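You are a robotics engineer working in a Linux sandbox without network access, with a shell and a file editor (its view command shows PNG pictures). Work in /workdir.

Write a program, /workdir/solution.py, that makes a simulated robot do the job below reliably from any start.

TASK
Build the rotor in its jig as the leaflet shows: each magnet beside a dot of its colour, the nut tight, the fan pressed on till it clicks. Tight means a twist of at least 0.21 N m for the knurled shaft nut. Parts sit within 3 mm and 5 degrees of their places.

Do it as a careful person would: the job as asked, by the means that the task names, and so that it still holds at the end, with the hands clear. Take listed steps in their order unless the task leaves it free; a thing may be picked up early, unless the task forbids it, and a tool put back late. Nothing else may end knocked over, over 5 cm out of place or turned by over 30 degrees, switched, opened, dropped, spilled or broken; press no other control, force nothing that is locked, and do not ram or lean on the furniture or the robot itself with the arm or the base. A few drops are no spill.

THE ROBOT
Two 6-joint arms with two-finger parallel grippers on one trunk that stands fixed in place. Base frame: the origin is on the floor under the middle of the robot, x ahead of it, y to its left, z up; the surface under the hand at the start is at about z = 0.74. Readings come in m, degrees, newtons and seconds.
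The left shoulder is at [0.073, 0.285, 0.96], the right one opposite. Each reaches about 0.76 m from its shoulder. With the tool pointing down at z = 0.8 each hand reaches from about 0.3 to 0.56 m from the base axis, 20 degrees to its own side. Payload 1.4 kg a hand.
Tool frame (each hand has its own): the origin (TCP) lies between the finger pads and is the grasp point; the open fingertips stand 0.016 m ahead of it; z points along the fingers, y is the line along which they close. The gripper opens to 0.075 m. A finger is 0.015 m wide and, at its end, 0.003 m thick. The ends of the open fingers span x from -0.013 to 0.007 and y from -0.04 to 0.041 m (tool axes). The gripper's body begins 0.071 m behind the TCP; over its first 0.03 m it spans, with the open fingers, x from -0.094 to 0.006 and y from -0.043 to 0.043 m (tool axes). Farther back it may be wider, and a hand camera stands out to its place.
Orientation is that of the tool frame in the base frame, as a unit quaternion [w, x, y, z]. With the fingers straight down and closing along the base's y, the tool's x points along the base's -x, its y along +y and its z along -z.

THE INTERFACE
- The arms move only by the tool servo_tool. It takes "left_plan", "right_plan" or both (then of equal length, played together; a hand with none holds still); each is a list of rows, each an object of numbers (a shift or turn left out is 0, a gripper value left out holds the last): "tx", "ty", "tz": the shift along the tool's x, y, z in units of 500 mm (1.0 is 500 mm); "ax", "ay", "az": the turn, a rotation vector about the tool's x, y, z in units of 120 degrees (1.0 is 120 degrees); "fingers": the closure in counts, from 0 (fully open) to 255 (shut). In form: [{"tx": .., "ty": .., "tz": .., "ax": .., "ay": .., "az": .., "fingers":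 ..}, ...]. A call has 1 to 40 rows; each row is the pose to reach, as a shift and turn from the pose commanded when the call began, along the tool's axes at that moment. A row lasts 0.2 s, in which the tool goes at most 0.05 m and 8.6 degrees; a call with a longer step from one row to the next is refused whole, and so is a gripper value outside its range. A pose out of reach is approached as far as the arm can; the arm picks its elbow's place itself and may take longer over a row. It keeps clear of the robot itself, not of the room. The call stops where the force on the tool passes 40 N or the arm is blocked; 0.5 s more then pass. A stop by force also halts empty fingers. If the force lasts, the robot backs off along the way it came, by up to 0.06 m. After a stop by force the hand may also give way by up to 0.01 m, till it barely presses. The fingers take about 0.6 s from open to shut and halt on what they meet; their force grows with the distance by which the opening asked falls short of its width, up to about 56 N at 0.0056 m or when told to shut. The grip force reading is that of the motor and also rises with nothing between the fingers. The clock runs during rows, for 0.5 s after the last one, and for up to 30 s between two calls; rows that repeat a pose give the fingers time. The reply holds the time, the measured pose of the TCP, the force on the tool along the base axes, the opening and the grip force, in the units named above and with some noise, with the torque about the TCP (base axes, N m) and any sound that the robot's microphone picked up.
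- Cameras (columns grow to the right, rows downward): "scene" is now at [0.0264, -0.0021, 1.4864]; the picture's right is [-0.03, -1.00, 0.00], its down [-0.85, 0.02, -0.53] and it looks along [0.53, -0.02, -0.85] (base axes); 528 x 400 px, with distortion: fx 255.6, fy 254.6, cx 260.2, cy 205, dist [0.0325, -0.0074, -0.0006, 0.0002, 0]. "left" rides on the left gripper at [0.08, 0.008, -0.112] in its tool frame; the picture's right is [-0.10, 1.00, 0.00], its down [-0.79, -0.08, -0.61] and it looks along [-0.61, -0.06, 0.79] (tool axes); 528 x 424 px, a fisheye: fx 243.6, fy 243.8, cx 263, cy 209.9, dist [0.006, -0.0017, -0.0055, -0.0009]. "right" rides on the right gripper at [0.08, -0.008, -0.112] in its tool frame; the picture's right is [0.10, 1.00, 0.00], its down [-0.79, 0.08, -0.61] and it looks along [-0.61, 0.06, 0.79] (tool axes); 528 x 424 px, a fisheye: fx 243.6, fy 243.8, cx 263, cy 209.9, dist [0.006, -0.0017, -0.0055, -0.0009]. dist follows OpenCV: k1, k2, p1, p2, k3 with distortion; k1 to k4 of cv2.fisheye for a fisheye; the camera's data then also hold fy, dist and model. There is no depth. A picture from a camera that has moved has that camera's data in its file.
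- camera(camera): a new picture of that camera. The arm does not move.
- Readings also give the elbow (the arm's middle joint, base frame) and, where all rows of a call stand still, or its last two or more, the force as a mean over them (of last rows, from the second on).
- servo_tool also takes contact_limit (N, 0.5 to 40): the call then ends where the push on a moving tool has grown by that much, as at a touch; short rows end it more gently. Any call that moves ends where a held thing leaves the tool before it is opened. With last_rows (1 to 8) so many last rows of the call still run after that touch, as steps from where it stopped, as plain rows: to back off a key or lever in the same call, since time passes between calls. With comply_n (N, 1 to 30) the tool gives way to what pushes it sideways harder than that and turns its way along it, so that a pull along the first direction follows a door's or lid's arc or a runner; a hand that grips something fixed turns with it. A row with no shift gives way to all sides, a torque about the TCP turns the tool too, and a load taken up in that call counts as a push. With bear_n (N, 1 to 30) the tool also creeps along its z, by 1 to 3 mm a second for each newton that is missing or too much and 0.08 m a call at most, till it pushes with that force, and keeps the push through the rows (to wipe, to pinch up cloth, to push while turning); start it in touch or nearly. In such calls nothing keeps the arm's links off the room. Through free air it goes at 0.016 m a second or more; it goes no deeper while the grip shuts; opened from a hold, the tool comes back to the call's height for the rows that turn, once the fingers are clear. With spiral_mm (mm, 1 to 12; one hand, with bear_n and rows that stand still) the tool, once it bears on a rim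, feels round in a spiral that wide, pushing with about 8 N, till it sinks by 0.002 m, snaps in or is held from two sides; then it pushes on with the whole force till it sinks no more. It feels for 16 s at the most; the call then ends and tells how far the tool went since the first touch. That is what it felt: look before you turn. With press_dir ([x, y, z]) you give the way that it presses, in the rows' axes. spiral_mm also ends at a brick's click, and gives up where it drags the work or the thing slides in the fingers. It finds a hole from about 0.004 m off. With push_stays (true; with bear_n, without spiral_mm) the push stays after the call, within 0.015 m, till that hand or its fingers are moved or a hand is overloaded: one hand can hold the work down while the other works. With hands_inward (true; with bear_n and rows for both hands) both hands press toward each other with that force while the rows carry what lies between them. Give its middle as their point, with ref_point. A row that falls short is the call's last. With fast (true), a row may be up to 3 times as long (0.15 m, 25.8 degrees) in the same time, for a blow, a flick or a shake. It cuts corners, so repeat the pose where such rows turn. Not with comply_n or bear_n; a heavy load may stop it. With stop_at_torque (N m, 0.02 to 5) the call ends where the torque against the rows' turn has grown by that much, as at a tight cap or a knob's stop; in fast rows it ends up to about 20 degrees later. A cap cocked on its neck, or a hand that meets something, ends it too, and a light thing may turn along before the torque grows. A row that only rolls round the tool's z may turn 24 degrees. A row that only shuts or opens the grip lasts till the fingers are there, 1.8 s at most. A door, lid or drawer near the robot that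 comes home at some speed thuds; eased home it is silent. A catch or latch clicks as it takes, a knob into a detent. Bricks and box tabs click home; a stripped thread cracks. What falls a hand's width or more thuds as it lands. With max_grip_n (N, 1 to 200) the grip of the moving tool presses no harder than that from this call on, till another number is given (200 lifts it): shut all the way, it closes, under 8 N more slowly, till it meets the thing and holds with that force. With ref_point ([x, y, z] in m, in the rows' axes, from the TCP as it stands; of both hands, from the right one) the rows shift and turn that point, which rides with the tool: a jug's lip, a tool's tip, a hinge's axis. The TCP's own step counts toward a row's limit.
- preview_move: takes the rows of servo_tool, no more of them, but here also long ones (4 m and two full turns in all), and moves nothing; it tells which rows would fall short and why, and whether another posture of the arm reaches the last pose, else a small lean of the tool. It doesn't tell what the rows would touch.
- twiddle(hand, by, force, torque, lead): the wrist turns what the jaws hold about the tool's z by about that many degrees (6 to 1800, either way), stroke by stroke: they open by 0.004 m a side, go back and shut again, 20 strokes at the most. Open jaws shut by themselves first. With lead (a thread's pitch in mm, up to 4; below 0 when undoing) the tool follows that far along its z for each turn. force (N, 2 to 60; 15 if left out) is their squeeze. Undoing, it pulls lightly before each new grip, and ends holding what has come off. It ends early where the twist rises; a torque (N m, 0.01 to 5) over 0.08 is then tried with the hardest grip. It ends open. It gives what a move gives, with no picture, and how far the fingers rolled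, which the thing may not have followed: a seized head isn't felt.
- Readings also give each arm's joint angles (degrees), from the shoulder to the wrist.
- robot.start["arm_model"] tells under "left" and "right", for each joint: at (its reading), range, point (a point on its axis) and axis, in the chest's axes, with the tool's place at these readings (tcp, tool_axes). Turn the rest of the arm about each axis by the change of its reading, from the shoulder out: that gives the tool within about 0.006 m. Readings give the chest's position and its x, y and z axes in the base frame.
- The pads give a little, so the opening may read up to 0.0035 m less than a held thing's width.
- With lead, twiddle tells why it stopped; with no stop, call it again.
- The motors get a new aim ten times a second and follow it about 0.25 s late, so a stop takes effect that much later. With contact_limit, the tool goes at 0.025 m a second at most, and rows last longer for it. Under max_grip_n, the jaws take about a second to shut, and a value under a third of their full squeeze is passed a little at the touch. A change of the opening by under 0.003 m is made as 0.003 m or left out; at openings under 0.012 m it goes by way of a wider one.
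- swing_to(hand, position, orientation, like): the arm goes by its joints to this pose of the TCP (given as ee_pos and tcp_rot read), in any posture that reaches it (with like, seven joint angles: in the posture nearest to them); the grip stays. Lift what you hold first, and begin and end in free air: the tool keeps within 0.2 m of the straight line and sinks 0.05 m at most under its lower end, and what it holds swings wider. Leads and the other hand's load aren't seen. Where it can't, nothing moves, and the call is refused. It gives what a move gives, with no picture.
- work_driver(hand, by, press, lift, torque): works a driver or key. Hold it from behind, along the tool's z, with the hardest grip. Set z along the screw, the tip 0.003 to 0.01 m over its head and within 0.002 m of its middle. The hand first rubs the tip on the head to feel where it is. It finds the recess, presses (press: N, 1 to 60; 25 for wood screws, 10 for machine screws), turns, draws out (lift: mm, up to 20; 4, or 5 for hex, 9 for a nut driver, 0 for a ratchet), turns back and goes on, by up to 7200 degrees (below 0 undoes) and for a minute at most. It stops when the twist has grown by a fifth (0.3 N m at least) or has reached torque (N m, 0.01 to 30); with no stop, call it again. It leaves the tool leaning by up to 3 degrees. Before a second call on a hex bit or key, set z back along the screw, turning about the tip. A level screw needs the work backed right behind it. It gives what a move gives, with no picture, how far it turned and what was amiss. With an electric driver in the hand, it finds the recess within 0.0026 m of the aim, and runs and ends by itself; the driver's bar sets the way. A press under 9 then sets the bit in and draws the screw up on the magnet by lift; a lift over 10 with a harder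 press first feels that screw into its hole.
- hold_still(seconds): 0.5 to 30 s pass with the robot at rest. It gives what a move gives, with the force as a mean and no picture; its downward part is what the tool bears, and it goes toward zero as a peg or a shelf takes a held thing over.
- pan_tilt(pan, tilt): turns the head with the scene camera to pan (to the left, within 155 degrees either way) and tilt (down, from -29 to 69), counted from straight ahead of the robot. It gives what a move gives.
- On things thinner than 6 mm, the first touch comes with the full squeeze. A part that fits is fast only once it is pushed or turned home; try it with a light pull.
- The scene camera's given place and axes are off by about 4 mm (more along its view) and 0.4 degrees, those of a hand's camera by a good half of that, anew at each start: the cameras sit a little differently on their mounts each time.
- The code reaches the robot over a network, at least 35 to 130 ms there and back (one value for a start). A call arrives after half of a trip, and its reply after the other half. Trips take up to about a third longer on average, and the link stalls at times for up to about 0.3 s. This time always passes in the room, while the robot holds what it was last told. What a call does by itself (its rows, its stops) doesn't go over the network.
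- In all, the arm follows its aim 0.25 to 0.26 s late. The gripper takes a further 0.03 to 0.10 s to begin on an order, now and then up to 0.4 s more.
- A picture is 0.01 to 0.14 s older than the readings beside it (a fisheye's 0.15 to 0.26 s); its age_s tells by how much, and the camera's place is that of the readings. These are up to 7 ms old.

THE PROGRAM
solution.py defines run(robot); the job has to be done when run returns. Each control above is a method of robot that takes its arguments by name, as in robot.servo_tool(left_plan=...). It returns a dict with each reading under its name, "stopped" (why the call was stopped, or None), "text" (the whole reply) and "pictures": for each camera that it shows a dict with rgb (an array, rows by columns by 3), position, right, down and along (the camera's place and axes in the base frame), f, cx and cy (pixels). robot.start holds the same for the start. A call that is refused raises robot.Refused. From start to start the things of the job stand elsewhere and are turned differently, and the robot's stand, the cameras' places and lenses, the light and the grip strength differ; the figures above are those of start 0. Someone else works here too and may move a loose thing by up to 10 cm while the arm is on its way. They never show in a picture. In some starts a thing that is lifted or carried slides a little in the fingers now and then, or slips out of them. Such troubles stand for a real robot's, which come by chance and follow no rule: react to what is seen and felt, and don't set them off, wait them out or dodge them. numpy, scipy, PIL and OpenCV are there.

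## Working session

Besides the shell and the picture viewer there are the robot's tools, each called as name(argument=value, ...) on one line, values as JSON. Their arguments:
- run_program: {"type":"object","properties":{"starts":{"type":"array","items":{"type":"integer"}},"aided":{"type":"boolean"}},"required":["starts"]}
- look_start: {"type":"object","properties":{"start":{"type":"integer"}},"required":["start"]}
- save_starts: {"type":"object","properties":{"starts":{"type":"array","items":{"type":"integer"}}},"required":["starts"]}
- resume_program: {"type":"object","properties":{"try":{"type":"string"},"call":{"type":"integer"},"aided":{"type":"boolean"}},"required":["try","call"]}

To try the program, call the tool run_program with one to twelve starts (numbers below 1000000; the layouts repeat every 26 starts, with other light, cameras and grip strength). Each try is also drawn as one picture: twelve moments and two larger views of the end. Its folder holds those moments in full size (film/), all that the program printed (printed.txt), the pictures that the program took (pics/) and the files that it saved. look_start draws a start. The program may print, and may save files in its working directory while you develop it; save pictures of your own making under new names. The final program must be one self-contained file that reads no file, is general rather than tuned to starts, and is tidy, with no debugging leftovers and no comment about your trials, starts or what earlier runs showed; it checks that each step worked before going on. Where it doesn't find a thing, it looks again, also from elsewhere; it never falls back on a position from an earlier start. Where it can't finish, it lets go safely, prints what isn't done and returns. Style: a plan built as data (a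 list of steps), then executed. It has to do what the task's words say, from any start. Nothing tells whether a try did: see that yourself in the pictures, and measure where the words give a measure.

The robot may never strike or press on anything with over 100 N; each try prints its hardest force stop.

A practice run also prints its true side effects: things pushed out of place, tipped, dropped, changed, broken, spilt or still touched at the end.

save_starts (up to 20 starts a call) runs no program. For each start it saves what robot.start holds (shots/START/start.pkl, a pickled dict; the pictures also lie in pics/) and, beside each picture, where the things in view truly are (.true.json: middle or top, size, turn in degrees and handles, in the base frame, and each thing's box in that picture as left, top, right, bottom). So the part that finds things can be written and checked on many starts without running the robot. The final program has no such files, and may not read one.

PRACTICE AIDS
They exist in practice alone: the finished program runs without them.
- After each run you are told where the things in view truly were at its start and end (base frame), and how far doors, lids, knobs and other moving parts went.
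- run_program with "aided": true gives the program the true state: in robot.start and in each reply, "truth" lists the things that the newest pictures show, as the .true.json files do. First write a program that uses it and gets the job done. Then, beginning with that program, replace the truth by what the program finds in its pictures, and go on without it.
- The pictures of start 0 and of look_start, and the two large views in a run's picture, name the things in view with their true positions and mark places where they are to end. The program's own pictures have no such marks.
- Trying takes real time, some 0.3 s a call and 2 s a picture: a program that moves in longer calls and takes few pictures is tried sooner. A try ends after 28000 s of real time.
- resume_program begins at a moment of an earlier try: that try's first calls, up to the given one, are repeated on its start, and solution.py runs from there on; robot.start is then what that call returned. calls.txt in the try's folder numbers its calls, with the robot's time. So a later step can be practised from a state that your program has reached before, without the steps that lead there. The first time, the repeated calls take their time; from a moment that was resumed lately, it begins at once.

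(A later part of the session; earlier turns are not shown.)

```bash
cd /workdir; cat src/h_hands.py src/i_job.py
```

```text
# ---------------------------------------------------------------- moving parts about

# A part may go to any of several like frames on a carrier. Heights over the frame: where the part is in full view,
# where it meets the work, where it is let go and where it comes to rest. The fingers open by a share of their room.
Place = namedtuple("Place", "carrier frames show entry free rest opening")
ANY_YAW = [upright(0, 0, 0, yaw) for yaw in FULL_TURN]
# Where to peck, in mm along and across the hand's heading and degrees of twist.
PECKS = [(0, 0, 0), (0, 0, 0), (-1.3, 0, 0), (1.3, 0, 0), (0, 1.2, 4), (0, -1.2, -4), (-2.8, 0, 0), (2.8, 0, 0),
         (0, 0, 9), (0, 0, -9)]
SLOT_PECKS = [(0, 0, 0), (0, 0, 0), (1.2, 0, 0), (-1.3, 0, 0), (0, 0.9, 0), (0, -0.9, 0), (-2.6, 0, 0), (2.4, 0, 0),
              (-1.3, 0.9, 0), (-1.3, -0.9, 0)]
EASY_HOLD = 9


class Handler(Bench):
    """Picks parts up and puts them in places."""

    def origin(self, place):
        return self.world.pose(place.carrier) if place.carrier else pose(UP * TABLE)

    def at(self, place, height, frame=0):
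        return self.origin(place) @ shifted(place.frames[frame], UP * height)

    def end(self, place):
        poses = [self.at(place, place.free, frame) for frame in range(len(place.frames))]
        return End(poses, place.show - place.free, place.opening)

    def offset(self, thing, place):
        """Where a thing is, counted from a place."""
        return carry(inverse(self.origin(place)), self.world.pose(thing)[:3, 3]) - place.frames[0][:3, 3]

    def rise(self, thing):
        """How far a part has to go straight up to come clear of everything."""
        points, scene = carry(self.world.pose(thing), cloud(thing.shapes, 3 * MM)), self.world.standing(thing)
        return next((up for up in MM * np.arange(20, 100, 5) if clearance(points + UP * up, scene) > 8 * MM), 100 * MM)

    def hold_for(self, thing, place, start=None):
        """The easiest hold for taking a part to a place, from where it is or from another place."""
        T = self.world.pose(thing)
        here = self.end(start) if start else End(T @ ANY_YAW[:None if T[2, 2] < -0.7 else 1], self.rise(thing), 1)
        return best_hold([here, self.end(place)], GRIPS[thing.kind], self.world.standing(thing), failed=self.tried)

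    def stopovers(self, thing, lie=STANDING):
        """Places where a part can be set down, each with a cost: free spots on the bench, and the shaft's stand."""
        scene, wobbly = self.world.standing(thing), thing.kind == "shaft" and lie is STANDING
        grid = [np.array([x, y, 0]) for x in np.arange(0.33, 0.61, 0.03) for y in np.arange(-0.39, 0.4, 0.03)]
        free = [spot for spot in grid if clearance(spot[None] + UP * (TABLE + 3 * MM), scene, 70 * MM) > 60 * MM]
        places = [(0, Place(self.part["stand"], ANY_YAW, *MM * np.array([40, 28, 12, 6]), 1))] if wobbly else []
        for y in (0, 0.14, -0.14, 0.28, -0.28):
            spot = min(free, key=lambda spot: np.hypot(spot[0] - 0.42, spot[1] - y))
            frames = [shifted(T, spot) @ lie for T in ANY_YAW]
            places.append((20 * wobbly, Place(None, frames, 12 * MM, 0, -2 * MM if lie is STANDING else MM, 0, 1)))
        return places

    def bring(self, thing, place):
        """Move a part to its place; where no one grip serves, set it down on the way or draw it nearer."""
        for _ in range(8):
            cost, hold, stop = self.best_way(thing, place)
            if cost == np.inf:
                self.drag(thing)
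            else:
                arm = self.pick(thing, hold)
                opening = hold.grip.width + stop.opening * hold.grip.room
                self.set_down(arm, stop._replace(frames=[stop.frames[hold.picks[1]]]), opening)
                if stop is place:
                    return
            self.locate(thing)
        raise Trouble(f"no grip on the {thing.kind} serves")

    def best_way(self, thing, place):
        """The cost, the first hold and the first stop of the easiest way to a place; a toppled part is first stood up."""
        _, lie, _, onward = min(LOOKS[thing.kind], key=lambda look: tilt_of(self.world.pose(thing) @ inverse(look.lie)))
        goals = [(0, place)] if lie is STANDING else self.stopovers(thing, onward)
        ways = [(cost + hold.cost, hold, goal) for cost, goal in goals for hold in [self.hold_for(thing, goal)]]
        easy = EASY_HOLD * (1 if lie is STANDING else 2)
        for cost, stop in self.stopovers(thing, lie):
            for frames in [[frame] for frame in stop.frames] if thing.kind in KEYED + MAGNETS else [stop.frames]:
                there, room = stop._replace(frames=frames), min(way[0] for way in ways) - 1.3 * easy - cost
                first = self.hold_for(thing, there) if room > 0 else NO_HOLD
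                if first.cost < room:
                    second = min(more + self.hold_for(thing, goal, there).cost for more, goal in goals[:2])
                    ways.append((easy + cost + first.cost + min(second, 60), first, there))
        return min(ways, key=lambda way: way[0])

    def approach(self, arm, thing, tool, width):
        """Bring the opened hand to a pose that is given in a thing's axes."""
        self.park(but=arm.hand)
        arm.grip(width)
        self.tried.append(self.world.pose(thing) @ tool)
        arm.travel(backed(self.tried[-1], RUN_UP))
        for height, tries in ((4 * MM, 1), (0, 8), (0, 0)):
            if not self.sees(arm.hand, thing):
                raise Trouble(f"the {thing.kind} isn't where it was")
            arm.settle(shifted(self.world.pose(thing) @ tool, UP * height), PAD, (0.9 * MM, 0.9 * MM, 0.8 * DEG), tries)

    def pick(self, thing, hold):
        arm, thing.base = self.arms[hold.hand], thing.base @ ANY_YAW[hold.picks[0]]
        self.approach(arm, thing, hold.tool, hold.grip.width + hold.grip.room)
        arm.shut_on(hold.grip, thing.kind)
        self.attach(arm, thing)
        self.lift(arm)
        return arm

    def attach(self, arm, thing):
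        """The closing fingers centre a part and square it to their pads."""
        tool, T = arm.tool, self.world.pose(thing)
        across, pads = tool[:3, 1], level_axes(tool)
        own = across @ T[:3, :3]
        own = own * (np.abs(own) == np.abs(own).max() if thing.kind in MAGNETS or abs(own[2]) > 0.7 else [1, 1, 0])
        R = turn(np.cross(T[:3, :3] @ unit(own), across)) @ T[:3, :3]
        height = (pads[:3, 3] - T[:3, 3]) @ T[:3, 2]
        middle = carry(T, UP * height)
        T = pose(middle - across * ((middle - tool[:3, 3]) @ across) - R[:, 2] * height, R)
        self.world.put(thing, T, spread(0.6, 0.3, 0.8, 0.4, 0.7, 0.5 if thing.kind in MAGNETS else 2), arm.hand, pads)
        arm.held, arm.held_width = thing, arm.width

    def lift(self, arm):
        arm.line(shifted(arm.tool, UP * self.rise(arm.held)), 6 * MM)

    def tool_for(self, arm, place, height, dodge=(0, 0, 0)):
        """The tool's pose with the held part at a height over a place, but shifted and twisted by dodge."""
        tool = nudged(self.at(place, height), [0, 0, 0, 0, 0, dodge[2] * DEG]) @ inverse(arm.held.base)
        return shifted(tool, level_axes(tool)[:3, :2] @ dodge[:2] * MM)

    def set_down(self, arm, place, opening):
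        thing, twist = arm.held, 0
        arm.travel(self.tool_for(arm, place, place.show))
        if place.carrier:
            twist = self.enter(arm, place)
        else:
            self.straighten(arm, place)
            self.line_up(arm, place, place.show)
        self.lower(arm, place, twist)
        self.release(arm, opening)
        self.world.put(thing, self.at(place, place.rest), RESTING)
        thing.upset |= self.toppled(thing)

    def effort(self, arm, place):
        """The cost of putting the held part in a place, as it now sits in the fingers."""
        tool = self.tool_for(arm, place, place.free)
        return strain(arm.hand, tool) + crowding(tool, arm.width + 6 * MM, self.world.standing())

    def straighten(self, arm, place):
        """Look at the held part, which may have slid a good way, and undo its tilt well clear of the work.

        Tells whether it was seen to hang straight."""
        for _ in range(3):
            seen = self.look(arm.hand, slips=(4, 15, 45)).get(arm.held, 0) > FAIR_SHARE
            if tilt_of(inverse(self.at(place, 0)) @ self.world.pose(arm.held)) < 5 * DEG:
                return seen
            if self.effort(arm, place) == np.inf:
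                raise Trouble(f"the {arm.held.kind} has tipped in the fingers")
            arm.line(shifted(arm.tool, UP * 10 * MM))
            arm.follow(along(arm.tool, self.tool_for(arm, place, place.show + 12 * MM), 3 * MM, 2 * DEG))
        return False

    def line_up(self, arm, place, height, dodge=(0, 0, 0)):
        """Look and correct till the held part hangs at a height over its place; tells whether it was seen there."""
        arm.line(self.tool_for(arm, place, height, dodge), 6 * MM)
        for _ in range(5):
            seen, before = self.sees(arm.hand, arm.held), arm.tool
            arm.settle(self.tool_for(arm, place, height, dodge), arm.held.base[:3, 3], (0.6 * MM, 1.3 * MM, 1.2 * DEG))
            if np.linalg.norm(gap(before, arm.tool)[:3]) < 2 * MM:
                break
        return seen

    def feel(self, arm, place, height, dodge):
        """Move the held part toward a height, though it may be in touch, and see where it has got to."""
        arm.line(self.tool_for(arm, place, height, dodge), 2.5 * MM)
        self.world.loosen(self.world.play[arm.hand], PLAY)
        self.look(arm.hand, slips=(2,))
        return self.offset(arm.held, place)

    def enter(self, arm, place):
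        """Peck at the work till the held part goes on or in; gives the twist with which it did."""
        magnet, seat = arm.held.kind in MAGNETS, place.frames[0][:2, 3]
        short = 0.14 * (pitch_of(arm.tool) / DEG - 30)   # in a flat hand a magnet slides onward when it meets the rim
        for dodge in np.subtract(SLOT_PECKS, (short, 0, 0)) if magnet else PECKS:
            if self.straighten(arm, place) and self.line_up(arm, place, place.entry + 4 * MM, dodge):
                x, y, z = self.feel(arm, place, place.entry - 4 * MM, dodge)
                if z < place.entry - 1.3 * MM or np.hypot(x, y) < (1.5 if magnet else 3 + np.hypot(*dodge[:2])) * MM:
                    x, y, z = self.feel(arm, place, place.entry - 9 * MM, (-short, 0, 0) if magnet else dodge)
                    if z < place.entry - 4.5 * MM and np.hypot(*seat + [x, y]) < np.hypot(*seat) + 3.5 * MM:
                        return dodge[2]
                arm.follow(along(arm.tool, self.tool_for(arm, place, place.entry + 6 * MM), 4 * MM, DEG), rest=0)
            arm.line(self.tool_for(arm, place, place.show, dodge))
        self.tried.append(arm.tool)
        raise Trouble(f"the {arm.held.kind} won't go on")

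    def lower(self, arm, place, twist):
        """Let the held part down, twisting it where it binds."""
        height = self.offset(arm.held, place)[2]
        while height > place.free + 2 * MM:
            for more in (0, 2, -2) if arm.held.kind in MAGNETS else (0, 4, -4, 9, -9, 15, -15):
                now = self.feel(arm, place, max(height - 10 * MM, place.free - 2 * MM), (0, 0, twist + more))[2]
                if now < max(height - 3 * MM, place.free + 2 * MM):
                    height, twist = now, twist + more
                    break
            else:
                return

    def release(self, arm, opening):
        """Take the strain off the arm, open the fingers and draw back."""
        arm.line(arm.tool)
        self.world.put(arm.held, self.world.pose(arm.held), RESTING)
        arm.held = None
        arm.grip(opening)
        arm.line(backed(arm.tool, 50 * MM), 8 * MM)

    def tips_on(self, thing, point, width, hands=HANDS, roll=0.0):
        """The easiest hold on a thing that has the fingertips, width apart, just over a point; if rolled, their corner."""
        grip = grip_on(STANDING, 0, 1.5 + 2 * abs(roll), width / MM, 0, 0, ANY_HEADING)
        grip = grip._replace(point=TIP - [0, np.sign(roll) * 2.8 * MM, 0], roll=roll)
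        hold = best_hold([End([pose(point)], 5 * MM, 0)], [grip], self.world.standing(thing), hands, self.tried)
        return hold._replace(tool=inverse(self.world.pose(thing)) @ pose(point) @ hold.tool) if hold.hand else hold

    def press(self, thing, hold, pushes, shift=None):
        """Press on a thing with the fingertips, ever harder till just after it snaps; or press and draw it along by shift."""
        if not hold.hand:
            raise Trouble(f"the {thing.kind} is out of reach")
        arm, last = self.arms[hold.hand], 0
        self.approach(arm, thing, hold.tool, hold.grip.width)
        rotation = arm.tool[:3, :3]
        for push in pushes:
            snapped = self.rig.snapped
            arm.bear(rotation, np.linspace(last, push, 4))
            last = push
            if snapped:
                break
        if shift is not None:
            arm.bear(rotation, np.full(12, last), shift)
        arm.bear(rotation, np.linspace(last, 0, 4))
        arm.line(backed(arm.tool, 50 * MM), 6 * MM)

    def drag(self, thing):
        """Draw a part that can't be gripped where it is into the open, with the fingertips in its bore or behind it."""
        T, scene, options = self.world.pose(thing), self.world.standing(thing), []
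        points = carry(T, cloud(thing.shapes, 4 * MM))
        low, high = points.min(0), points.max(0)
        for hand in HANDS:
            way = max((turn(UP * angle * DEG) @ inward(hand, T) for angle in (0, 20, -20, 40, -40, 80, -80)),
                      key=lambda way: min(clearance(points + way * far * MM + UP * 3 * MM, scene, 15 * MM) for far in (20, 55)))
            if thing.kind in BORED and abs(T[2, 2]) > 0.7:
                point = np.r_[T[:2, 3], high[2]] - way * MM
            else:
                point = np.r_[(low + high)[:2] / 2, low[2]] - way * (np.ptp(points @ way) + high[2] - low[2] + 10 * MM) / 2
            options += [(self.tips_on(thing, point, 0, [hand], roll * DEG), way * 55 * MM) for roll in (0, 60, -60)]
        hold, shift = min(options, key=lambda option: option[0].cost)
        self.press(thing, hold, (3, 6), shift)
        self.world.put(thing, shifted(T, shift), FOUND)

    def lay_down(self, arm, neatly):
        """Get rid of the held part: stand it up if that is asked and can be done, else put it on the bench as it hangs."""
        thing, tool = arm.held, pose([0, 0, 0], pointing(0, 25 * DEG))
        points = carry(tool, np.vstack([carry(thing.base, cloud(thing.shapes, 3 * MM)), finger_cloud(arm.width)]))
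        lie = shifted(tool @ thing.base, -UP * points[:, 2].min())
        stops = [(50, place) for _, place in self.stopovers(thing, lie)] + (self.stopovers(thing) if neatly else [])
        stops = [(cost, place._replace(frames=[frame])) for cost, place in stops for frame in place.frames]
        thing.upset = True
        self.lift(arm)
        self.set_down(arm, min(stops, key=lambda stop: stop[0] + self.effort(arm, stop[1]))[1], arm.width + 16 * MM)

    def let_go(self, neatly):
        """After a mishap: set down what is held, and draw the hands back."""
        for hand, arm in self.arms.items():
            if arm.held:
                self.lay_down(arm, neatly)
            elif not self.parked(hand):
                arm.grip(arm.width + 12 * MM)
                arm.line(lifted(hand, backed(arm.tool, 20 * MM), min(arm.tool[2, 3] + 50 * MM, 0.95)), 8 * MM)


# ---------------------------------------------------------------- the job

SEATS = {   # mm over the bench at which a part's foot is in full view, meets the work, is let go and comes to rest
    "shaft": (49.5, 37.5, 22, 17), "core": (141.5, 129.5, 60, 55), "magnet": (122, 87, 72, 55),
    "ring": (141.5, 129.5, 90, 87), "nut": (141.5, 129.5, 112, 107), "fan": (141.5, 129.5, 120, 115),
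}
NUT_HOME, FAN_HOME = 100 * MM, 112 * MM
TIGHT = 0.21
SOCKET_PLAY = 8.5 * DEG   # by which the shaft can turn either way in the jig


class Job(Handler):
    """Each step of the job, and the check that goes with it."""

    twist = 0.0

    def place_of(self, kind):
        frames = [np.eye(4)] if kind in KEYED else ANY_YAW
        return Place(self.rotor or self.part["jig"], frames, *np.array(SEATS[kind]) * MM, 1)

    def join(self, thing, height):
        """From now on count a part as one with the rotor."""
        T = self.world.pose(thing) @ pose(-UP * height)
        self.world.remove(thing)
        self.rotor = self.rotor or self.world.add("rotor", T, RESTING)
        self.rotor.shapes = self.rotor.shapes + [shape.raised(height) for shape in thing.shapes]
        if thing.kind in KEYED:
            self.world.put(self.rotor, pose([*T[:2, 3], TABLE], T[:3, :3]), spread(0.7, 0.7, 0.3, 0.7, 0.7, 1.5))

    def rests_at(self, kind, height, within):
        """Look from the side whether a part sits on the work at a height."""
        thing, place = self.part[kind], self.place_of(kind)
        before = self.world.pose(thing)
        self.world.put(thing, self.at(place, height), spread(0.7, 0.7, 2.5, 0.7, 0.7, 3))
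        if not self.inspect(thing, ASIDE):
            self.world.put(thing, before, spread(2, 2, 4, 1, 1, 3))
            return False
        return self.offset(thing, place)[2] < height + within

    def surveyed(self):
        return bool(self.inspect(self.part["jig"]))

    def mount(self, kind):
        self.rig.snapped = False
        self.locate(self.part[kind])
        self.bring(self.part[kind], self.place_of(kind))

    def mounted(self, kind):
        rest = self.place_of(kind).rest
        there = self.rests_at(kind, rest, 2.5 * MM)
        if there and kind not in ("nut", "fan"):
            self.join(self.part[kind], rest)
        return there

    def slot_place(self, slot):
        frames = [upright(*polar(SLOT_RADIUS * MM, SLOTS[slot]), 0, SLOTS[slot] + flip) for flip in (0, np.pi)]
        return Place(self.rotor, frames, *np.array(SEATS["magnet"]) * MM, 0.5)

    def insert(self, slot):
        """Put a magnet of the colour of the slot's dot into it: one that has gone astray, else the handiest in the holder."""
        place, colour = self.slot_place(slot), self.dots[slot]
        self.read_magnets()
        stock = [magnet for magnet in self.magnets if magnet.kind == colour]
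        if len(stock) < self.dots[slot:].count(colour):
            stock = [self.world.add(colour, upright(*BENCH[1], TABLE), FOUND)]
            self.magnets += stock
            self.seek(stock[0])
        magnet = min(stock, key=lambda magnet: self.hold_for(magnet, place).cost)
        self.bring(magnet, place)
        self.magnets.remove(magnet)
        self.world.remove(magnet)

    def stands_out(self, slot):
        """How far the magnet stands out of a slot; None if there is none."""
        place, colour = self.slot_place(slot), self.dots[slot]
        view = self.inspect(self.rotor, (20 * DEG, -25 * MM, 150 * MM))
        if not view:
            raise Trouble("the rotor can't be seen")
        flush = ([slot_shape(slot, colour).raised(place.rest)], self.world.pose(self.rotor))
        heights, scene = MM * np.array([0, 3, 6, 10, 14, 18, 23, 28]), self.world.scene()
        scenes = [scene + [flush, (SHAPES[colour], self.at(place, place.rest + height))] for height in heights]
        misfit = view.choose([scene] + scenes, view.window(SHAPES[colour], self.at(place, place.entry - 2 * MM), 2))
        return [None, *heights][misfit.argmin()]

    def inserted(self, slot):
        """Look whether the slot is filled, and push down a magnet that has stuck."""
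        place = self.slot_place(slot)
        for _ in range(4):
            height = self.stands_out(slot)
            if not height:
                break
            top = self.at(place, place.entry + height)[:3, 3]
            self.press(self.rotor, self.tips_on(self.rotor, top, 0), (4, 4, 6, 8))
        if height == 0:
            self.rotor.shapes = self.rotor.shapes + [slot_shape(slot, self.dots[slot]).raised(place.rest)]
        return height == 0

    def tighten(self):
        """Run the nut down stroke by stroke till it is tight.

        Then turn the rotor back, with a grip that slips at the other end of its play, and from there to the middle."""
        nut, grip = self.part["nut"], GRIPS["nut"][0]._replace(tips=4.7 * MM)
        hand, pitch, first, last = best_swing(self.world.pose(nut), grip)
        arm, stations = self.arms[hand], np.linspace(first, last, 7)

        def tool(heading):
            return pose(self.world.pose(nut)[:3, 3]) @ gripping(grip, heading, pitch)

        def swing(start, end):
            arm.follow([tool(heading) for heading in np.linspace(start, end, int(abs(end - start) / (6.5 * DEG)) + 2)[1:]])
            return self.rig.state[hand + "_torque"][2]

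        def shut(heading, force):
            self.world.doubt(nut, spread(0.3, 0.3, 0.7, 0.3, 0.3, 0))
            self.look(hand)
            arm.settle(tool(heading), PAD, (1.3 * MM, 1.1 * MM, 2 * DEG), tries=4)
            arm.shut_on(grip._replace(force=force), "nut")

        self.approach(arm, nut, inverse(self.world.pose(nut)) @ tool(first), grip.width + grip.room)
        legs = [(start, end, swing(start, end)) for start, end in zip(stations, stations[1:])]
        end, twists, tight = last, [], False
        for _ in range(45):
            swing(end, first)
            shut(first, 200)
            for count, (start, end, friction) in enumerate(legs):
                twist = swing(start, end) - friction
                twists = twists + [twist] if twist > 0.6 * TIGHT else []
                tight = len(twists) > 1 and twist > 1.55 * TIGHT or len(twists) > 7
                if tight or min(len(twists), count + 1) > 2:
                    break
            arm.grip(grip.width + grip.room)
            if tight:
                swing(end, first - 30 * DEG)
                shut(first - 30 * DEG, 14)
                swing(first - 30 * DEG, first)
                swing(first, first - SOCKET_PLAY)
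                arm.grip(grip.width + grip.room)
                self.twist = max(twists)
                break
        arm.line(backed(arm.tool, 50 * MM), 8 * MM)

    def tightened(self):
        done = self.rests_at("nut", NUT_HOME, 2 * MM) and self.twist >= TIGHT
        if done:
            self.join(self.part["nut"], NUT_HOME)
        return done

    def press_fan(self):
        fan = self.part["fan"]
        self.press(fan, self.tips_on(fan, carry(self.world.pose(fan), UP * 15 * MM), 16 * MM), (6, 12, 17, 22, 27, 32, 36, 36))

    def fan_pressed(self):
        return self.rests_at("fan", FAN_HOME, 2.5 * MM) and self.rig.snapped

    def hands_clear(self):
        return all(self.parked(hand) for hand in HANDS)

    def attempt(self, step):
        """Do a step till its check passes, and put things right after each mishap."""
        self.tried.clear()
        for _ in range(TRIES):
            for action in (step.do, step.check):
                try:
                    if action(self, *step.arguments) and action is step.check:
                        return True
                except Trouble as trouble:
                    print(f"{step.text}: {trouble}")
                    if not self.recover():
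                        return False
        return False

    def recover(self):
        """Tells whether the hands have come free."""
        for neatly in (True, False, False, False):
            try:
                self.let_go(neatly)
                return True
            except Trouble as trouble:
                print(f"letting go: {trouble}")
        return False


TRIES = 15
Step = namedtuple("Step", "text do check arguments", defaults=[()])
PLAN = [
    Step("find the jig and the parts", Job.survey, Job.surveyed),
    Step("set the shaft into the jig", Job.mount, Job.mounted, ("shaft",)),
    Step("slide the core onto the shaft", Job.mount, Job.mounted, ("core",)),
    *(Step(f"put a magnet into slot {slot + 1}", Job.insert, Job.inserted, (slot,)) for slot in range(6)),
    Step("lay the end ring on", Job.mount, Job.mounted, ("ring",)),
    Step("set the nut on", Job.mount, Job.mounted, ("nut",)),
    Step("screw the nut tight", Job.tighten, Job.tightened),
    Step("set the fan on", Job.mount, Job.mounted, ("fan",)),
    Step("press the fan home", Job.press_fan, Job.fan_pressed),
    Step("take the hands clear", Job.park, Job.hands_clear),
]


def run(robot):
    job = Job(robot)
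    for number, step in enumerate(PLAN):
        if not job.attempt(step):
            job.attempt(PLAN[-1])
            print("Not done:", "; ".join(step.text for step in PLAN[number:-1]))
            return
    print(f"The rotor is built: the nut took {job.twist:.2f} N m and the fan clicked.")
```

```bash
cd /workdir; cat src/b_vision.py; cat devtail.py; cat x5.py; cat build.sh; cat tr.sh
```

```text
# ---------------------------------------------------------------- pictures

def features(rgb):
    """Log brightness and two log colour ratios, whose steps don't depend on gain or cast."""
    mix = np.float32([[0.25, 1, 0.4], [0.35, -1, 0.4], [0.15, 0, -0.8]])
    return np.log(np.asarray(rgb, np.float32) + 14) @ mix


PALETTE = features(list(COLOURS.values()))
HEED = np.array([{"red": (0.15, 1, 0.5), "blue": (0.15, 0.25, 1)}.get(name, (1, 1, 1)) for name in COLOURS])
GAMMA = 1.9


class Picture:
    def __init__(self, data):
        self.rgb = np.asarray(data["rgb"], np.float32)
        self.f, self.scale = data["f"], np.array([data["f"], data.get("fy", data["f"])])
        self.centre, self.dist = np.array([data["cx"], data["cy"]]), np.array(data["dist"], float)
        self.fisheye = data["model"] == "fisheye"
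        axes = np.array([data["right"], data["down"], data["along"]], float).T
        self.told = pose(data["position"], Rotation.from_matrix(axes).as_matrix())

    def pixels(self, v):
        """Where directions, given in the camera's axes, fall in the picture."""
        k, x, y, z = self.dist, v[..., 0], v[..., 1], v[..., 2]
        if self.fisheye:
            r = np.hypot(x, y) + 1e-12
            t = np.arctan2(r, z)
            t2 = np.minimum(t * t, 1.5)
            s = t * (1 + t2 * (k[0] + t2 * (k[1] + t2 * (k[2] + t2 * k[3])))) / r
            x, y = x * s, y * s
        else:
            x, y = x / np.maximum(z, 1e-3), y / np.maximum(z, 1e-3)
            r2 = np.minimum(x * x + y * y, 3.0)
            s = 1 + r2 * (k[0] + r2 * (k[1] + r2 * k[4]))
            x, y = (x * s + 2 * k[2] * x * y + k[3] * (r2 + 2 * x * x),
                    y * s + k[2] * (r2 + 2 * y * y) + 2 * k[3] * x * y)
        return np.stack([x, y], -1) * self.scale + self.centre

    def directions(self, uv):
        n = (np.asarray(uv, float).reshape(-1, 1, 2) - self.centre) / self.scale
        undo = cv2.fisheye.undistortPoints if self.fisheye else cv2.undistortPoints
        n = undo(n, np.eye(3), self.dist)[:, 0]
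        return unit(np.c_[n, np.ones(len(n))])

    def holds(self, uv):
        inside = ((uv > 4) & (uv < np.array(self.rgb.shape[1::-1]) - 5)).all(-1)
        return inside & (np.linalg.norm(uv - self.centre, axis=-1) < (1.03 * self.f if self.fisheye else np.inf))

    def sample(self, v, image=None):
        uv = self.pixels(v).astype(np.float32)
        return cv2.remap(self.rgb if image is None else image, uv[..., 0], uv[..., 1], cv2.INTER_LINEAR,
                         borderMode=cv2.BORDER_REPLICATE)


def cast(scene, eye, rays):
    """Depth, colour and owner of what each ray meets in a scene of (shapes, pose) bodies."""
    depth, colour, owner = np.full(len(rays), np.inf), np.zeros(len(rays), int), np.full(len(rays), -1)
    for k, (shapes, T) in enumerate(scene):
        o, d = (eye - T[:3, 3]) @ T[:3, :3], rays @ T[:3, :3]
        for shape in shapes:
            to = shape.middle - o
            near = np.flatnonzero(to @ to - (d @ to) ** 2 < shape.bound ** 2)
            if len(near):
                t, c = shape.hit(o, d[near], T[2, :3])
                first = t < depth[near]
                depth[near[first]], colour[near[first]], owner[near[first]] = t[first], c[first], k
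    return depth, colour, owner


class Outline:
    """Points on the edges that a camera should see, with the colour step expected across each."""

    def __init__(self, scene, picture, camera, bodies, spacing=3.5):
        self.picture, self.camera, eye = picture, camera, camera[:3, 3]
        found = [np.zeros((0, 7))]
        for k in bodies:
            shapes, T = scene[k]
            local = (eye - T[:3, 3]) @ T[:3, :3]
            step = np.linalg.norm(local - shapes[0].middle) * spacing / picture.f
            e = np.vstack([shape.edges(local, step) for shape in shapes
                           if shape.outline and (not shape.paint or abs(unit(local - shape.middle)[2]) > 0.22)])
            found.append(np.c_[carry(T, e[:, :3]), e[:, 3:] @ T[:3, :3].T, np.full(len(e), k)])
        e = np.vstack(found)
        e = e[picture.holds(picture.pixels((e[:, :3] - eye) @ camera[:3, :3]))]
        distance = np.linalg.norm(e[:, :3] - eye, axis=1)
        ray = (e[:, :3] - eye) / distance[:, None]
        normal = unit(np.cross(ray, e[:, 3:6]))
        beside = [unit(ray + s * normal / picture.f) for s in (-1, 0, 1)]
        depth, colour, owner = (a.reshape(3, -1) for a in cast(scene, eye, np.vstack(beside)))
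        step = PALETTE[colour[2]] - PALETTE[colour[0]]
        heed = np.minimum(HEED[colour[0]], HEED[colour[2]])
        shown = (depth[1] > distance - 1.2 * MM) & (depth.min(0) > distance - 12 * MM)
        shaded = (e[:, 2] < TABLE + 1.5 * MM) & (heed[:, 0] == 1)
        keep = shown & ~shaded & (np.linalg.norm(step * heed, axis=1) > 0.2)
        heed[:, 0] = np.minimum(heed[:, 0], np.clip(2.2 - 3 * np.linalg.norm(step[:, 1:], axis=1), 0.2, 1))
        self.point, self.body, self.step, self.heed = e[keep, :3], e[keep, 6].astype(int), step[keep], heed[keep]
        self.ray, self.normal, self.distance = ray[keep], normal[keep], distance[keep]
        self.outward = (owner[0, keep] == self.body) * 1.0 - (owner[2, keep] == self.body)

    def likeness(self, change):
        """How well rows of colour changes resemble each point's expected step; where hues differ, shade hardly counts."""
        step, change = self.step * self.heed, change * self.heed[:, None]
        size = np.linalg.norm(step, axis=1)[:, None]
        way = (step / size)[:, None]
        along = (change * way).sum(-1)
        return np.clip((along - 0.7 * np.linalg.norm(change - along[..., None] * way, axis=-1)) / size, 0, None)

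    def measure(self, reach):
        """For each point the offset in pixels to the best edge within reach, and that edge's quality."""
        s = np.arange(-reach - 2, reach + 2.01, 0.5)
        rays = self.ray[:, None] + self.normal[:, None] * (s / self.picture.f)[:, None]
        rgb = self.picture.sample(rays @ self.camera[:3, :3])
        F = features(rgb)
        like = self.likeness(F[:, 4:] - F[:, :-4])
        peak = (like[:, 1:-1] >= like[:, :-2]) & (like[:, 1:-1] > like[:, 2:])
        merit = peak * np.minimum(like[:, 1:-1], 0.6) * np.exp(-0.5 * (s[3:-3] / reach) ** 2)
        row, at = np.arange(len(rgb))[:, None], merit.argmax(1)[:, None] + 3
        light = rgb ** GAMMA
        level = (light * unit(light[row, at + 3] - light[row, at - 3])).sum(-1)
        slope, window = np.gradient(level, axis=1), np.arange(-2, 3)
        at = np.clip(at - 2 + slope[row, at + window].argmax(1)[:, None], 2, len(s) - 3)
        weight = np.maximum(slope[row, at + window] - 0.3 * slope[row, at], 0) + 1e-6
        return (weight * s[at + window]).sum(1) / weight.sum(1), merit.max(1)

    def scores(self, moves, blur):
        """The mean likeness of the outline after each of several rigid moves in the room."""
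        image = cv2.GaussianBlur(features(self.picture.rgb), (0, 0), blur)
        across = self.normal * (self.distance * (0.4 + 1.1 * blur) / self.picture.f)[:, None]
        out = []
        for chunk in np.array_split(moves, len(moves) // 500 + 1):
            M = inverse(self.camera) @ chunk
            a, b = (self.picture.sample(np.tensordot(p, M[:, :3, :3], (1, 2)) + M[:, :3, 3], image)
                    for p in (self.point - across, self.point + across))
            out.append(np.minimum(self.likeness(b - a), 0.4).mean(0))
        return np.concatenate(out) / 0.4

    def lever(self, centre):
        """Pixels by which the points move across their edges per step of a body turning about centre."""
        return np.c_[self.normal, np.cross(self.point - centre, self.normal)] * (self.picture.f / self.distance)[:, None]


# ======== development harness (not part of the final program)
import pickle, traceback, os, sys, types, io
np.set_printoptions(linewidth=200, precision=2, suppress=True)
def mmdeg(v): return np.asarray(v) * [1e3, 1e3, 1e3, 1 / DEG, 1 / DEG, 1 / DEG]
LOG = []; OUT = []; RESUME = None; STOP = 99
_print = print
def say(*a):
    s = ' '.join(str(x) for x in a); OUT.append(s)
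def print(*a):
    say('!!', *a); _print('#%d' % now(), *a)
class Spy:
    def __init__(self, robot): self._r = robot; self.start = robot.start; self.Refused = robot.Refused; self.n = 0
    def __getattr__(self, name):
        def f(**k):
            r = getattr(self._r, name)(**k); self.n += 1
            e = {a: b for a, b in r.items() if a != 'pictures'}
            if r.get('pictures'):
                e['pictures'] = {c: {**p, 'rgb': cv2.imencode('.png', p['rgb'], [cv2.IMWRITE_PNG_COMPRESSION, 1])[1]} for c, p in r['pictures'].items()}
            LOG.append(('call', self.n, name, k, e))
            if name != 'camera':
                extra = [l for l in r['text'].split('\n') if not l.startswith(('time:', 'left_', 'right_', 'chest', 'head pan', 'left joints allow', 'right joints allow', 'truth'))]
                h = 'left' if 'left_plan' in k else 'right'
                if r['stopped'] or extra or 'max_grip_n' in k or np.linalg.norm(r[h + '_force']) > 15:
                    say(' #%d' % self.n, name, h[0], k.get('max_grip_n', ''), 'F', r[h + '_force'], 'M', r[h + '_torque'], 'w %.1f' % (r[h + '_width'] * 1e3), 'g', r[h + '_gripper_force'], [x[:200] for x in extra])
            return r
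        return f
def dump():
    pickle.dump(LOG, open('log.pkl', 'wb')); open('trace.txt', 'w').write('\n'.join(OUT) + '\n')
JOB = [None]
def now(): return JOB[0].rig.robot.n if JOB[0] else 0
def desc(T):
    return '(%.1f %.1f %.1f) tilt %.1f,%.1f yaw %.1f' % (*(T[:3, 3] - [0, 0, TABLE]) * 1e3, T[0, 2] / DEG, T[1, 2] / DEG, yaw_of(T) / DEG)
def wrapm(cls, name, post, pre=None):
    f = getattr(cls, name)
    def g(self, *a, **k):
        n = now()
        if pre: pre(self, *a, **k)
        r = f(self, *a, **k)
        if post: post(self, r, n, *a, **k)
        return r
    setattr(cls, name, g)
_obs = World.observe
def observe(self, name, picture, **k):
    before = pickle.dumps(self); t = time.process_time()
    r = _obs(self, name, picture, **k)
    LOG.append(('obs', now(), name, k, before, pickle.dumps(self)))
    old = pickle.loads(before)
    if name != 'scene': old.note(name, picture.told @ inverse(MOUNT[name]))
    say(' #%d look %s' % (now(), name[0]), mmdeg(gap(old.tool(name), self.tool(name)))[:3].round(1) if name != 'scene' else '',
          ' '.join(f'{k.kind[:2]}{int(v*100)}' for k, v in r.items()),
          *['held %s %s' % (t.kind, mmdeg(gap(old.pose(o), old.tool(t.hand) @ t.base)).round(1)) for t, o in zip(self.things, old.things) if t.hand])
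    return r
World.observe = observe
NAMES = {'shaft': 'collared', 'core': 'core', 'ring': 'ring', 'nut': 'nut', 'fan': 'fan', 'red': 'red m', 'blue': 'blue m', 'holder': 'magnet holder', 'stand': 'shaft holder'}
def truth(thing):
    job = JOB[0]; p = job.world.pose(thing)[:3, 3]
    T = [t for t in job.rig.state.get('truth') or [] if NAMES.get(thing.kind, '?') in t['name']]
    if not T: return ''
    t = min(T, key=lambda t: np.linalg.norm(np.array(t['centre']) - p))
    return 'TRUE (%d %d %d) tilt %d yaw %d' % (t['centre'][0] * 1e3, t['centre'][1] * 1e3, round((t['foot_top_z'][0] - TABLE) * 1e3), t['tilt'], t['yaw'] + 90)
def hdesc(h, T=None): return '%s cost %.1f w%d pitch %.0f' % (h.hand, h.cost, h.grip.width * 1e3, np.arccos(-h.tool[2, 2]) / DEG) if h.hand else 'none'
wrapm(Arm, "settle", lambda s, r, n, goal, point, within, *a, **k: say(' #%d settle %d' % (now(), now() - n), ((carry(goal, point) - carry(s.tool, point)) * 1e3).round(1), 'bias', mmdeg(s.bias)[:3].round(1)))
wrapm(Arm, 'send', lambda s, r, n, aims, width=None, **k: LOG.append(('aim', now(), s.hand, aims[-1], s.rig.reading(s.hand), s.held and s.held.kind, len(aims))))
wrapm(Arm, 'bear', lambda s, r, n, rot, pushes, *a: say(' #%d bear' % now(), pushes[-1], 'F', s.rig.state[s.hand + '_force'], 'tip', ((carry(s.tool, TIP) - UP * TABLE) * 1e3).round(1)))
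wrapm(Bench, 'locate', lambda s, r, n, t: say('located', t.kind, desc(s.world.pose(t)), truth(t), s.dots if t.kind == 'core' else ''))
wrapm(Bench, 'spot', lambda s, r, n, t, v: say('spot', t.kind, r, desc(s.world.pose(t)), truth(t)))
wrapm(Bench, 'examine', lambda s, r, n, t: say('examined', t.kind, bool(r), desc(s.world.pose(t)), truth(t)))
wrapm(Bench, 'read_face', lambda s, r, n, t: say('face', t.kind, 'tilt %.0f' % (tilt_of(s.world.pose(t)) / DEG), truth(t)))
wrapm(Bench, 'read_magnets', lambda s, r, n: say('magnets', [m.kind for m in s.magnets]))
wrapm(Handler, 'best_way', lambda s, r, n, t, p: say('way', t.kind, '%.1f' % r[0], hdesc(r[1]), 'direct' if r[2] is p else 'via ' + desc(s.at(r[2], 0))))
wrapm(Handler, 'attach', lambda s, r, n, arm, t: say('attached', t.kind, desc(s.world.pose(t)), truth(t)))
wrapm(Handler, 'feel', lambda s, r, n, arm, p, h, d: say('   feel %.1f' % (h * 1e3), d, '->', (r * 1e3).round(1), 'F', s.rig.state[arm.hand + '_force'], truth(arm.held)))
wrapm(Job, 'rests_at', lambda s, r, n, kind, h, w: say('rests', kind, r, (s.offset(s.part[kind], s.place_of(kind)) * 1e3).round(1), truth(s.part[kind])))
wrapm(Job, 'stands_out', lambda s, r, n, slot: say('stands out', slot, r))
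def _tw(s, r, n, goals, **k):
    job = JOB[0]
    if job and job.tightening and s.width < 30 * MM: say('   leg M %.2f w %.1f' % (s.rig.state[s.hand + '_torque'][2], s.width * 1e3), truth(job.part['nut'])[5:], yaw_true('collared'))
def yaw_true(name): return [t['yaw'] + 90 for t in JOB[0].rig.state.get('truth') or [] if name in t['name']]
wrapm(Arm, 'follow', lambda s, r, n, goals, *a, **k: _tw(s, r, n, goals))
Job.tightening = False; Thing.upset = False
def _old(self,n):
    if n in ('top','side') and 'colour' in self.__dict__: return self.colour[self.planes[:,2].argmax() if n=='top' else self.planes[:,2].argmin()]
    raise AttributeError(n)
Block.__getattr__=_old
def mark(job, tag=''):
    robot = job.rig.robot; job.rig.robot = None; pic = job.picture; job.picture = None; pics = job.rig.state.pop('pictures', None)
    LOG.append(('mark', robot.n, tag, pickle.dumps(job))); job.rig.robot = robot; job.picture = pic
wrapm(Bench, 'look', lambda s, r, n, *a, **k: mark(s, now()))
CLASSES = ('Job', 'Rig', 'World', 'Arm', 'Thing', 'Drum', 'Block', 'Hold', 'Grip', 'End', 'Place', 'Look', 'Fit')
_m = types.ModuleType('sol'); _m.__dict__.update(globals()); sys.modules['sol'] = _m
for _c in CLASSES: globals()[_c].__module__ = 'sol'
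def begin(robot, run=None, tag=None):
    sys.modules['sol'] = _m
    robot = Spy(robot); LOG.append(('start', {k: v for k, v in robot.start.items() if k != 'pictures'}))
    if run:
        e = [e for e in pickle.load(open(f'/workdir/runs/{run}/log.pkl', 'rb')) if e[0] == 'mark' and e[2] == tag][-1]
        job = pickle.loads(e[3]); job.rig.robot = robot; robot.n = e[1]; job.rig.take(robot.start)
    else: job = Job(robot)
    JOB[0] = job
    return job
def steps(job, first=0, last=99):
    for number, step in list(enumerate(PLAN))[first:last]:
        mark(job, 'step%d' % number); say('==== step', number, step.text, 'call', now(), 't', job.rig.state['time'], 'real', time.strftime('%H:%M:%S'))
        job.tightening = number == 11
        if not job.attempt(step):
            job.attempt(PLAN[-1]); print('NOT DONE', step.text); return
    print('done, twist %.2f' % job.twist, 't', job.rig.state['time'])
def run(robot):
    try:
        job = begin(robot, *(RESUME[:2] if RESUME else ()))
        steps(job, RESUME[2] if RESUME else 0, STOP)
    except Exception: print(traceback.format_exc())
    dump()

DROPS = {'shaft': 1}; STOP = 2
_travel = Arm.travel
def travel(self, goal):
    if self.held and DROPS.get(self.held.kind):
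        DROPS[self.held.kind] -= 1
        rnd = np.random.default_rng(int(abs(sum(self.rig.robot.start['left_ee_pos']) + sum(self.rig.robot.start['right_ee_pos'])) * 1e4) + now())
        way = between(self.hand, self.tool, lifted(self.hand, goal, max(goal[2, 3], self.tool[2, 3])), 35 * MM, 7 * DEG)
        n = rnd.integers(0, max(1, int(len(way) * .8)))
        if n: self.follow(way[:n], rest=0)
        held, self.held = self.held, None
        say('DROP', held.kind, desc(self.world.pose(held)))
        try: self.grip(self.width + 14 * MM)
        finally: self.held = held
        self.send([self.aim] * 3, 0, max_grip_n=200)
    return _travel(self, goal)
Arm.travel = travel
#!/bin/sh
cd /workdir; cat src/*.py devtail.py "$@" > solution.py; python3 -m py_compile solution.py && wc -l solution.py
#!/bin/bash
# tr.sh run a b : trace lines between calls a and b
f=$(ls -d runs/$1 runs/$1* 2>/dev/null | head -1)/trace.txt
awk -v a=$2 -v b=$3 '{ if (match($0,/^ #[0-9]+/)) n=substr($0,3,RLENGTH-2)+0; if (n>=a && n<=b) print }' $f | sed -E 's/ M \[[^]]*\]//; s/servo_tool/st/; s/ bias \[[^]]*\]//; s/ \[\]$//; s/  +/ /g' | cut -c1-${4:-190}
```

```bash
cd /workdir; for s in 0 2; do echo "=== $s"; grep -n "DROP" runs/045_start$s/trace.txt; grep -v " look " runs/045_start$s/trace.txt | sed -E 's/ M \[[^]]*\]//; s/servo_tool/st/; s/ bias \[[^]]*\]//; s/ \[\]$//; s/  +/ /g' | cut -c1-330 | tail -32; done
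```

```text
=== 0
22:DROP shaft (484.2 110.4 28.8) tilt 0.8,0.8 yaw 16.9
 #182 st l 200 F [0.5, -1.1, 0.6] w 55.8 g 0.0
 #184 st l 200 F [0.4, -1.2, -1.2] w 74.5 g 0.0
rests shaft False [-123.5 192.8 36. ] TRUE (360 106 -31) tilt 106 yaw -7
spot shaft True (414.2 88.4 35.9) tilt -52.9,15.3 yaw -16.1 TRUE (360 106 -31) tilt 106 yaw -7
examined shaft True (414.8 89.4 35.9) tilt -52.9,15.2 yaw -16.0 TRUE (360 106 -31) tilt 106 yaw -7
located shaft (414.8 89.4 35.9) tilt -52.9,15.2 yaw -16.0 TRUE (360 106 -31) tilt 106 yaw -7 
way shaft 30.0 right cost 10.0 w12 pitch 56 via (360.0 -300.0 0.0) tilt 0.0,0.0 yaw 0.0
 #196 st r 200 F [0.1, -2.3, 0.5] w 32.4 g 0.0
 #199 st r F [-0.2, -1.4, 0.1] w 32.4 g 0.1 ["right hand out of reach, approached as far as the arm can: row 14 (row 14: the arm would meet the robot's body; short by 0.034 m and 3.0 degrees)"]
!! set the shaft into the jig: the arm can't go there
 #200 st r 200 F [-1.0, -2.8, 0.7] w 44.5 g 0.0
!! letting go: swing_to was refused: it found no way there; nothing moved
 #201 st r 200 F [-0.7, -0.7, -0.2] w 56.6 g 0.0
 #202 st r F [-0.2, -1.5, 0.0] w 56.6 g 0.0 ["right hand out of reach, approached as far as the arm can: row 1 (row 1: the arm would meet the robot's body; short by 0.01 m and 0.0 degrees)"]
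!! letting go: the arm can't go there
 #203 st r 200 F [-0.4, 0.0, -0.3] w 68.6 g 0.0
!! letting go: swing_to was refused: it found no way there; nothing moved
 #204 st r 200 F [1.4, 3.2, 0.7] w 74.5 g 0.0
 #205 st r F [1.0, 3.0, -0.9] w 74.5 g 0.0 ["right hand out of reach, approached as far as the arm can: row 1 (row 1: the arm would meet the robot's body; short by 0.007 m and 0.0 degrees)"]
!! letting go: the arm can't go there
!! take the hands clear: swing_to was refused: it found no way there; nothing moved
 #206 st r 200 F [1.1, 1.8, -0.2] w 74.5 g 0.2
 #207 st r F [0.4, 2.7, -0.1] w 74.5 g 0.1 ["right hand out of reach, approached as far as the arm can: row 1 (row 1: the arm would meet the robot's body; short by 0.01 m and 0.0 degrees)"]
!! letting go: the arm can't go there
 #208 st r 200 F [0.7, 4.0, -0.6] w 74.5 g 0.1
!! letting go: swing_to was refused: it found no way there; nothing moved
 #209 st r 200 F [-0.1, 3.0, -1.2] w 74.5 g 0.0
 #210 st r F [-0.1, 2.2, -0.5] w 74.5 g 0.1 ["right hand out of reach, approached as far as the arm can: row 1 (row 1: the arm would meet the robot's body; short by 0.01 m and 0.0 degrees)"]
!! letting go: the arm can't go there
 #211 st r 200 F [0.4, 1.9, -0.2] w 74.5 g 0.0
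!! letting go: swing_to was refused: it found no way there; nothing moved
!! NOT DONE set the shaft into the jig
=== 2
22:DROP shaft (467.0 101.5 35.0) tilt 1.9,0.7 yaw 22.1
spot shaft True (388.7 99.5 35.9) tilt -0.0,-55.1 yaw 90.0 TRUE (362 66 -24) tilt 106 yaw 22
examined shaft False (388.7 99.5 35.9) tilt -0.0,-55.1 yaw 90.0 TRUE (362 66 -24) tilt 106 yaw 22
spot shaft True (418.3 75.9 35.9) tilt -53.2,-14.3 yaw 15.0 TRUE (362 66 -24) tilt 106 yaw 22
spot shaft True (414.8 78.2 35.9) tilt -52.0,-18.1 yaw 19.2 TRUE (362 66 -24) tilt 106 yaw 22
examined shaft True (415.4 81.7 35.9) tilt -52.1,-17.9 yaw 19.0 TRUE (362 66 -24) tilt 106 yaw 22
located shaft (415.4 81.7 35.9) tilt -52.1,-17.9 yaw 19.0 TRUE (362 66 -24) tilt 106 yaw 22 
way shaft 6.2 left cost 6.2 w12 pitch 58 via (609.3 235.6 0.0) tilt -0.1,-0.0 yaw -0.3
 #60 st l 200 F [3.0, -1.5, 0.3] w 32.1 g 0.0
 #61 st l F [0.1, -1.6, -0.1] w 32.1 g 0.1 ["left hand out of reach, approached as far as the arm can: row 6 (row 6: the arm would meet the robot's body; short by 0.014 m and 4.0 degrees)"]
!! set the shaft into the jig: the arm can't go there
 #62 st l 200 F [-0.7, 0.5, -0.8] w 44.1 g 0.1
!! letting go: swing_to was refused: it found no way there; nothing moved
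 #63 st l 200 F [0.9, -1.6, -0.8] w 56.1 g 0.0
 #64 st l F [0.7, -2.3, -1.1] w 56.1 g 0.1 ["left hand out of reach, approached as far as the arm can: row 1 (row 1: the arm would meet the robot's body; short by 0.009 m and 1.0 degrees)"]
!! letting go: the arm can't go there
 #65 st l 200 F [1.1, 0.8, -1.0] w 68.1 g 0.0
!! letting go: swing_to was refused: it found no way there; nothing moved
 #66 st l 200 F [1.7, -2.7, -0.5] w 75.0 g 0.0
 #67 st l F [0.5, -1.2, -1.2] w 75.0 g 0.1 ["left hand out of reach, approached as far as the arm can: row 1 (row 1: the arm would meet the robot's body; short by 0.009 m and 0.0 degrees)"]
!! letting go: the arm can't go there
!! take the hands clear: swing_to was refused: it found no way there; nothing moved
 #68 st l 200 F [0.4, -1.7, -1.1] w 75.0 g 0.1
 #69 st l F [-0.3, -0.4, -1.0] w 75.0 g 0.1 ["left hand out of reach, approached as far as the arm can: row 1 (row 1: the arm would meet the robot's body; short by 0.009 m and 0.0 degrees)"]
!! letting go: the arm can't go there
 #70 st l 200 F [0.3, 0.0, -0.6] w 75.0 g 0.0
!! letting go: swing_to was refused: it found no way there; nothing moved
 #71 st l 200 F [0.3, -1.1, -1.4] w 75.0 g 0.2
 #72 st l F [0.9, -1.0, -1.4] w 75.0 g 0.0 ["left hand out of reach, approached as far as the arm can: row 1 (row 1: the arm would meet the robot's body; short by 0.01 m and 0.0 degrees)"]
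!! letting go: the arm can't go there
 #73 st l 200 F [-0.2, -1.6, -0.8] w 75.0 g 0.1
!! letting go: swing_to was refused: it found no way there; nothing moved
!! NOT DONE set the shaft into the jig
```

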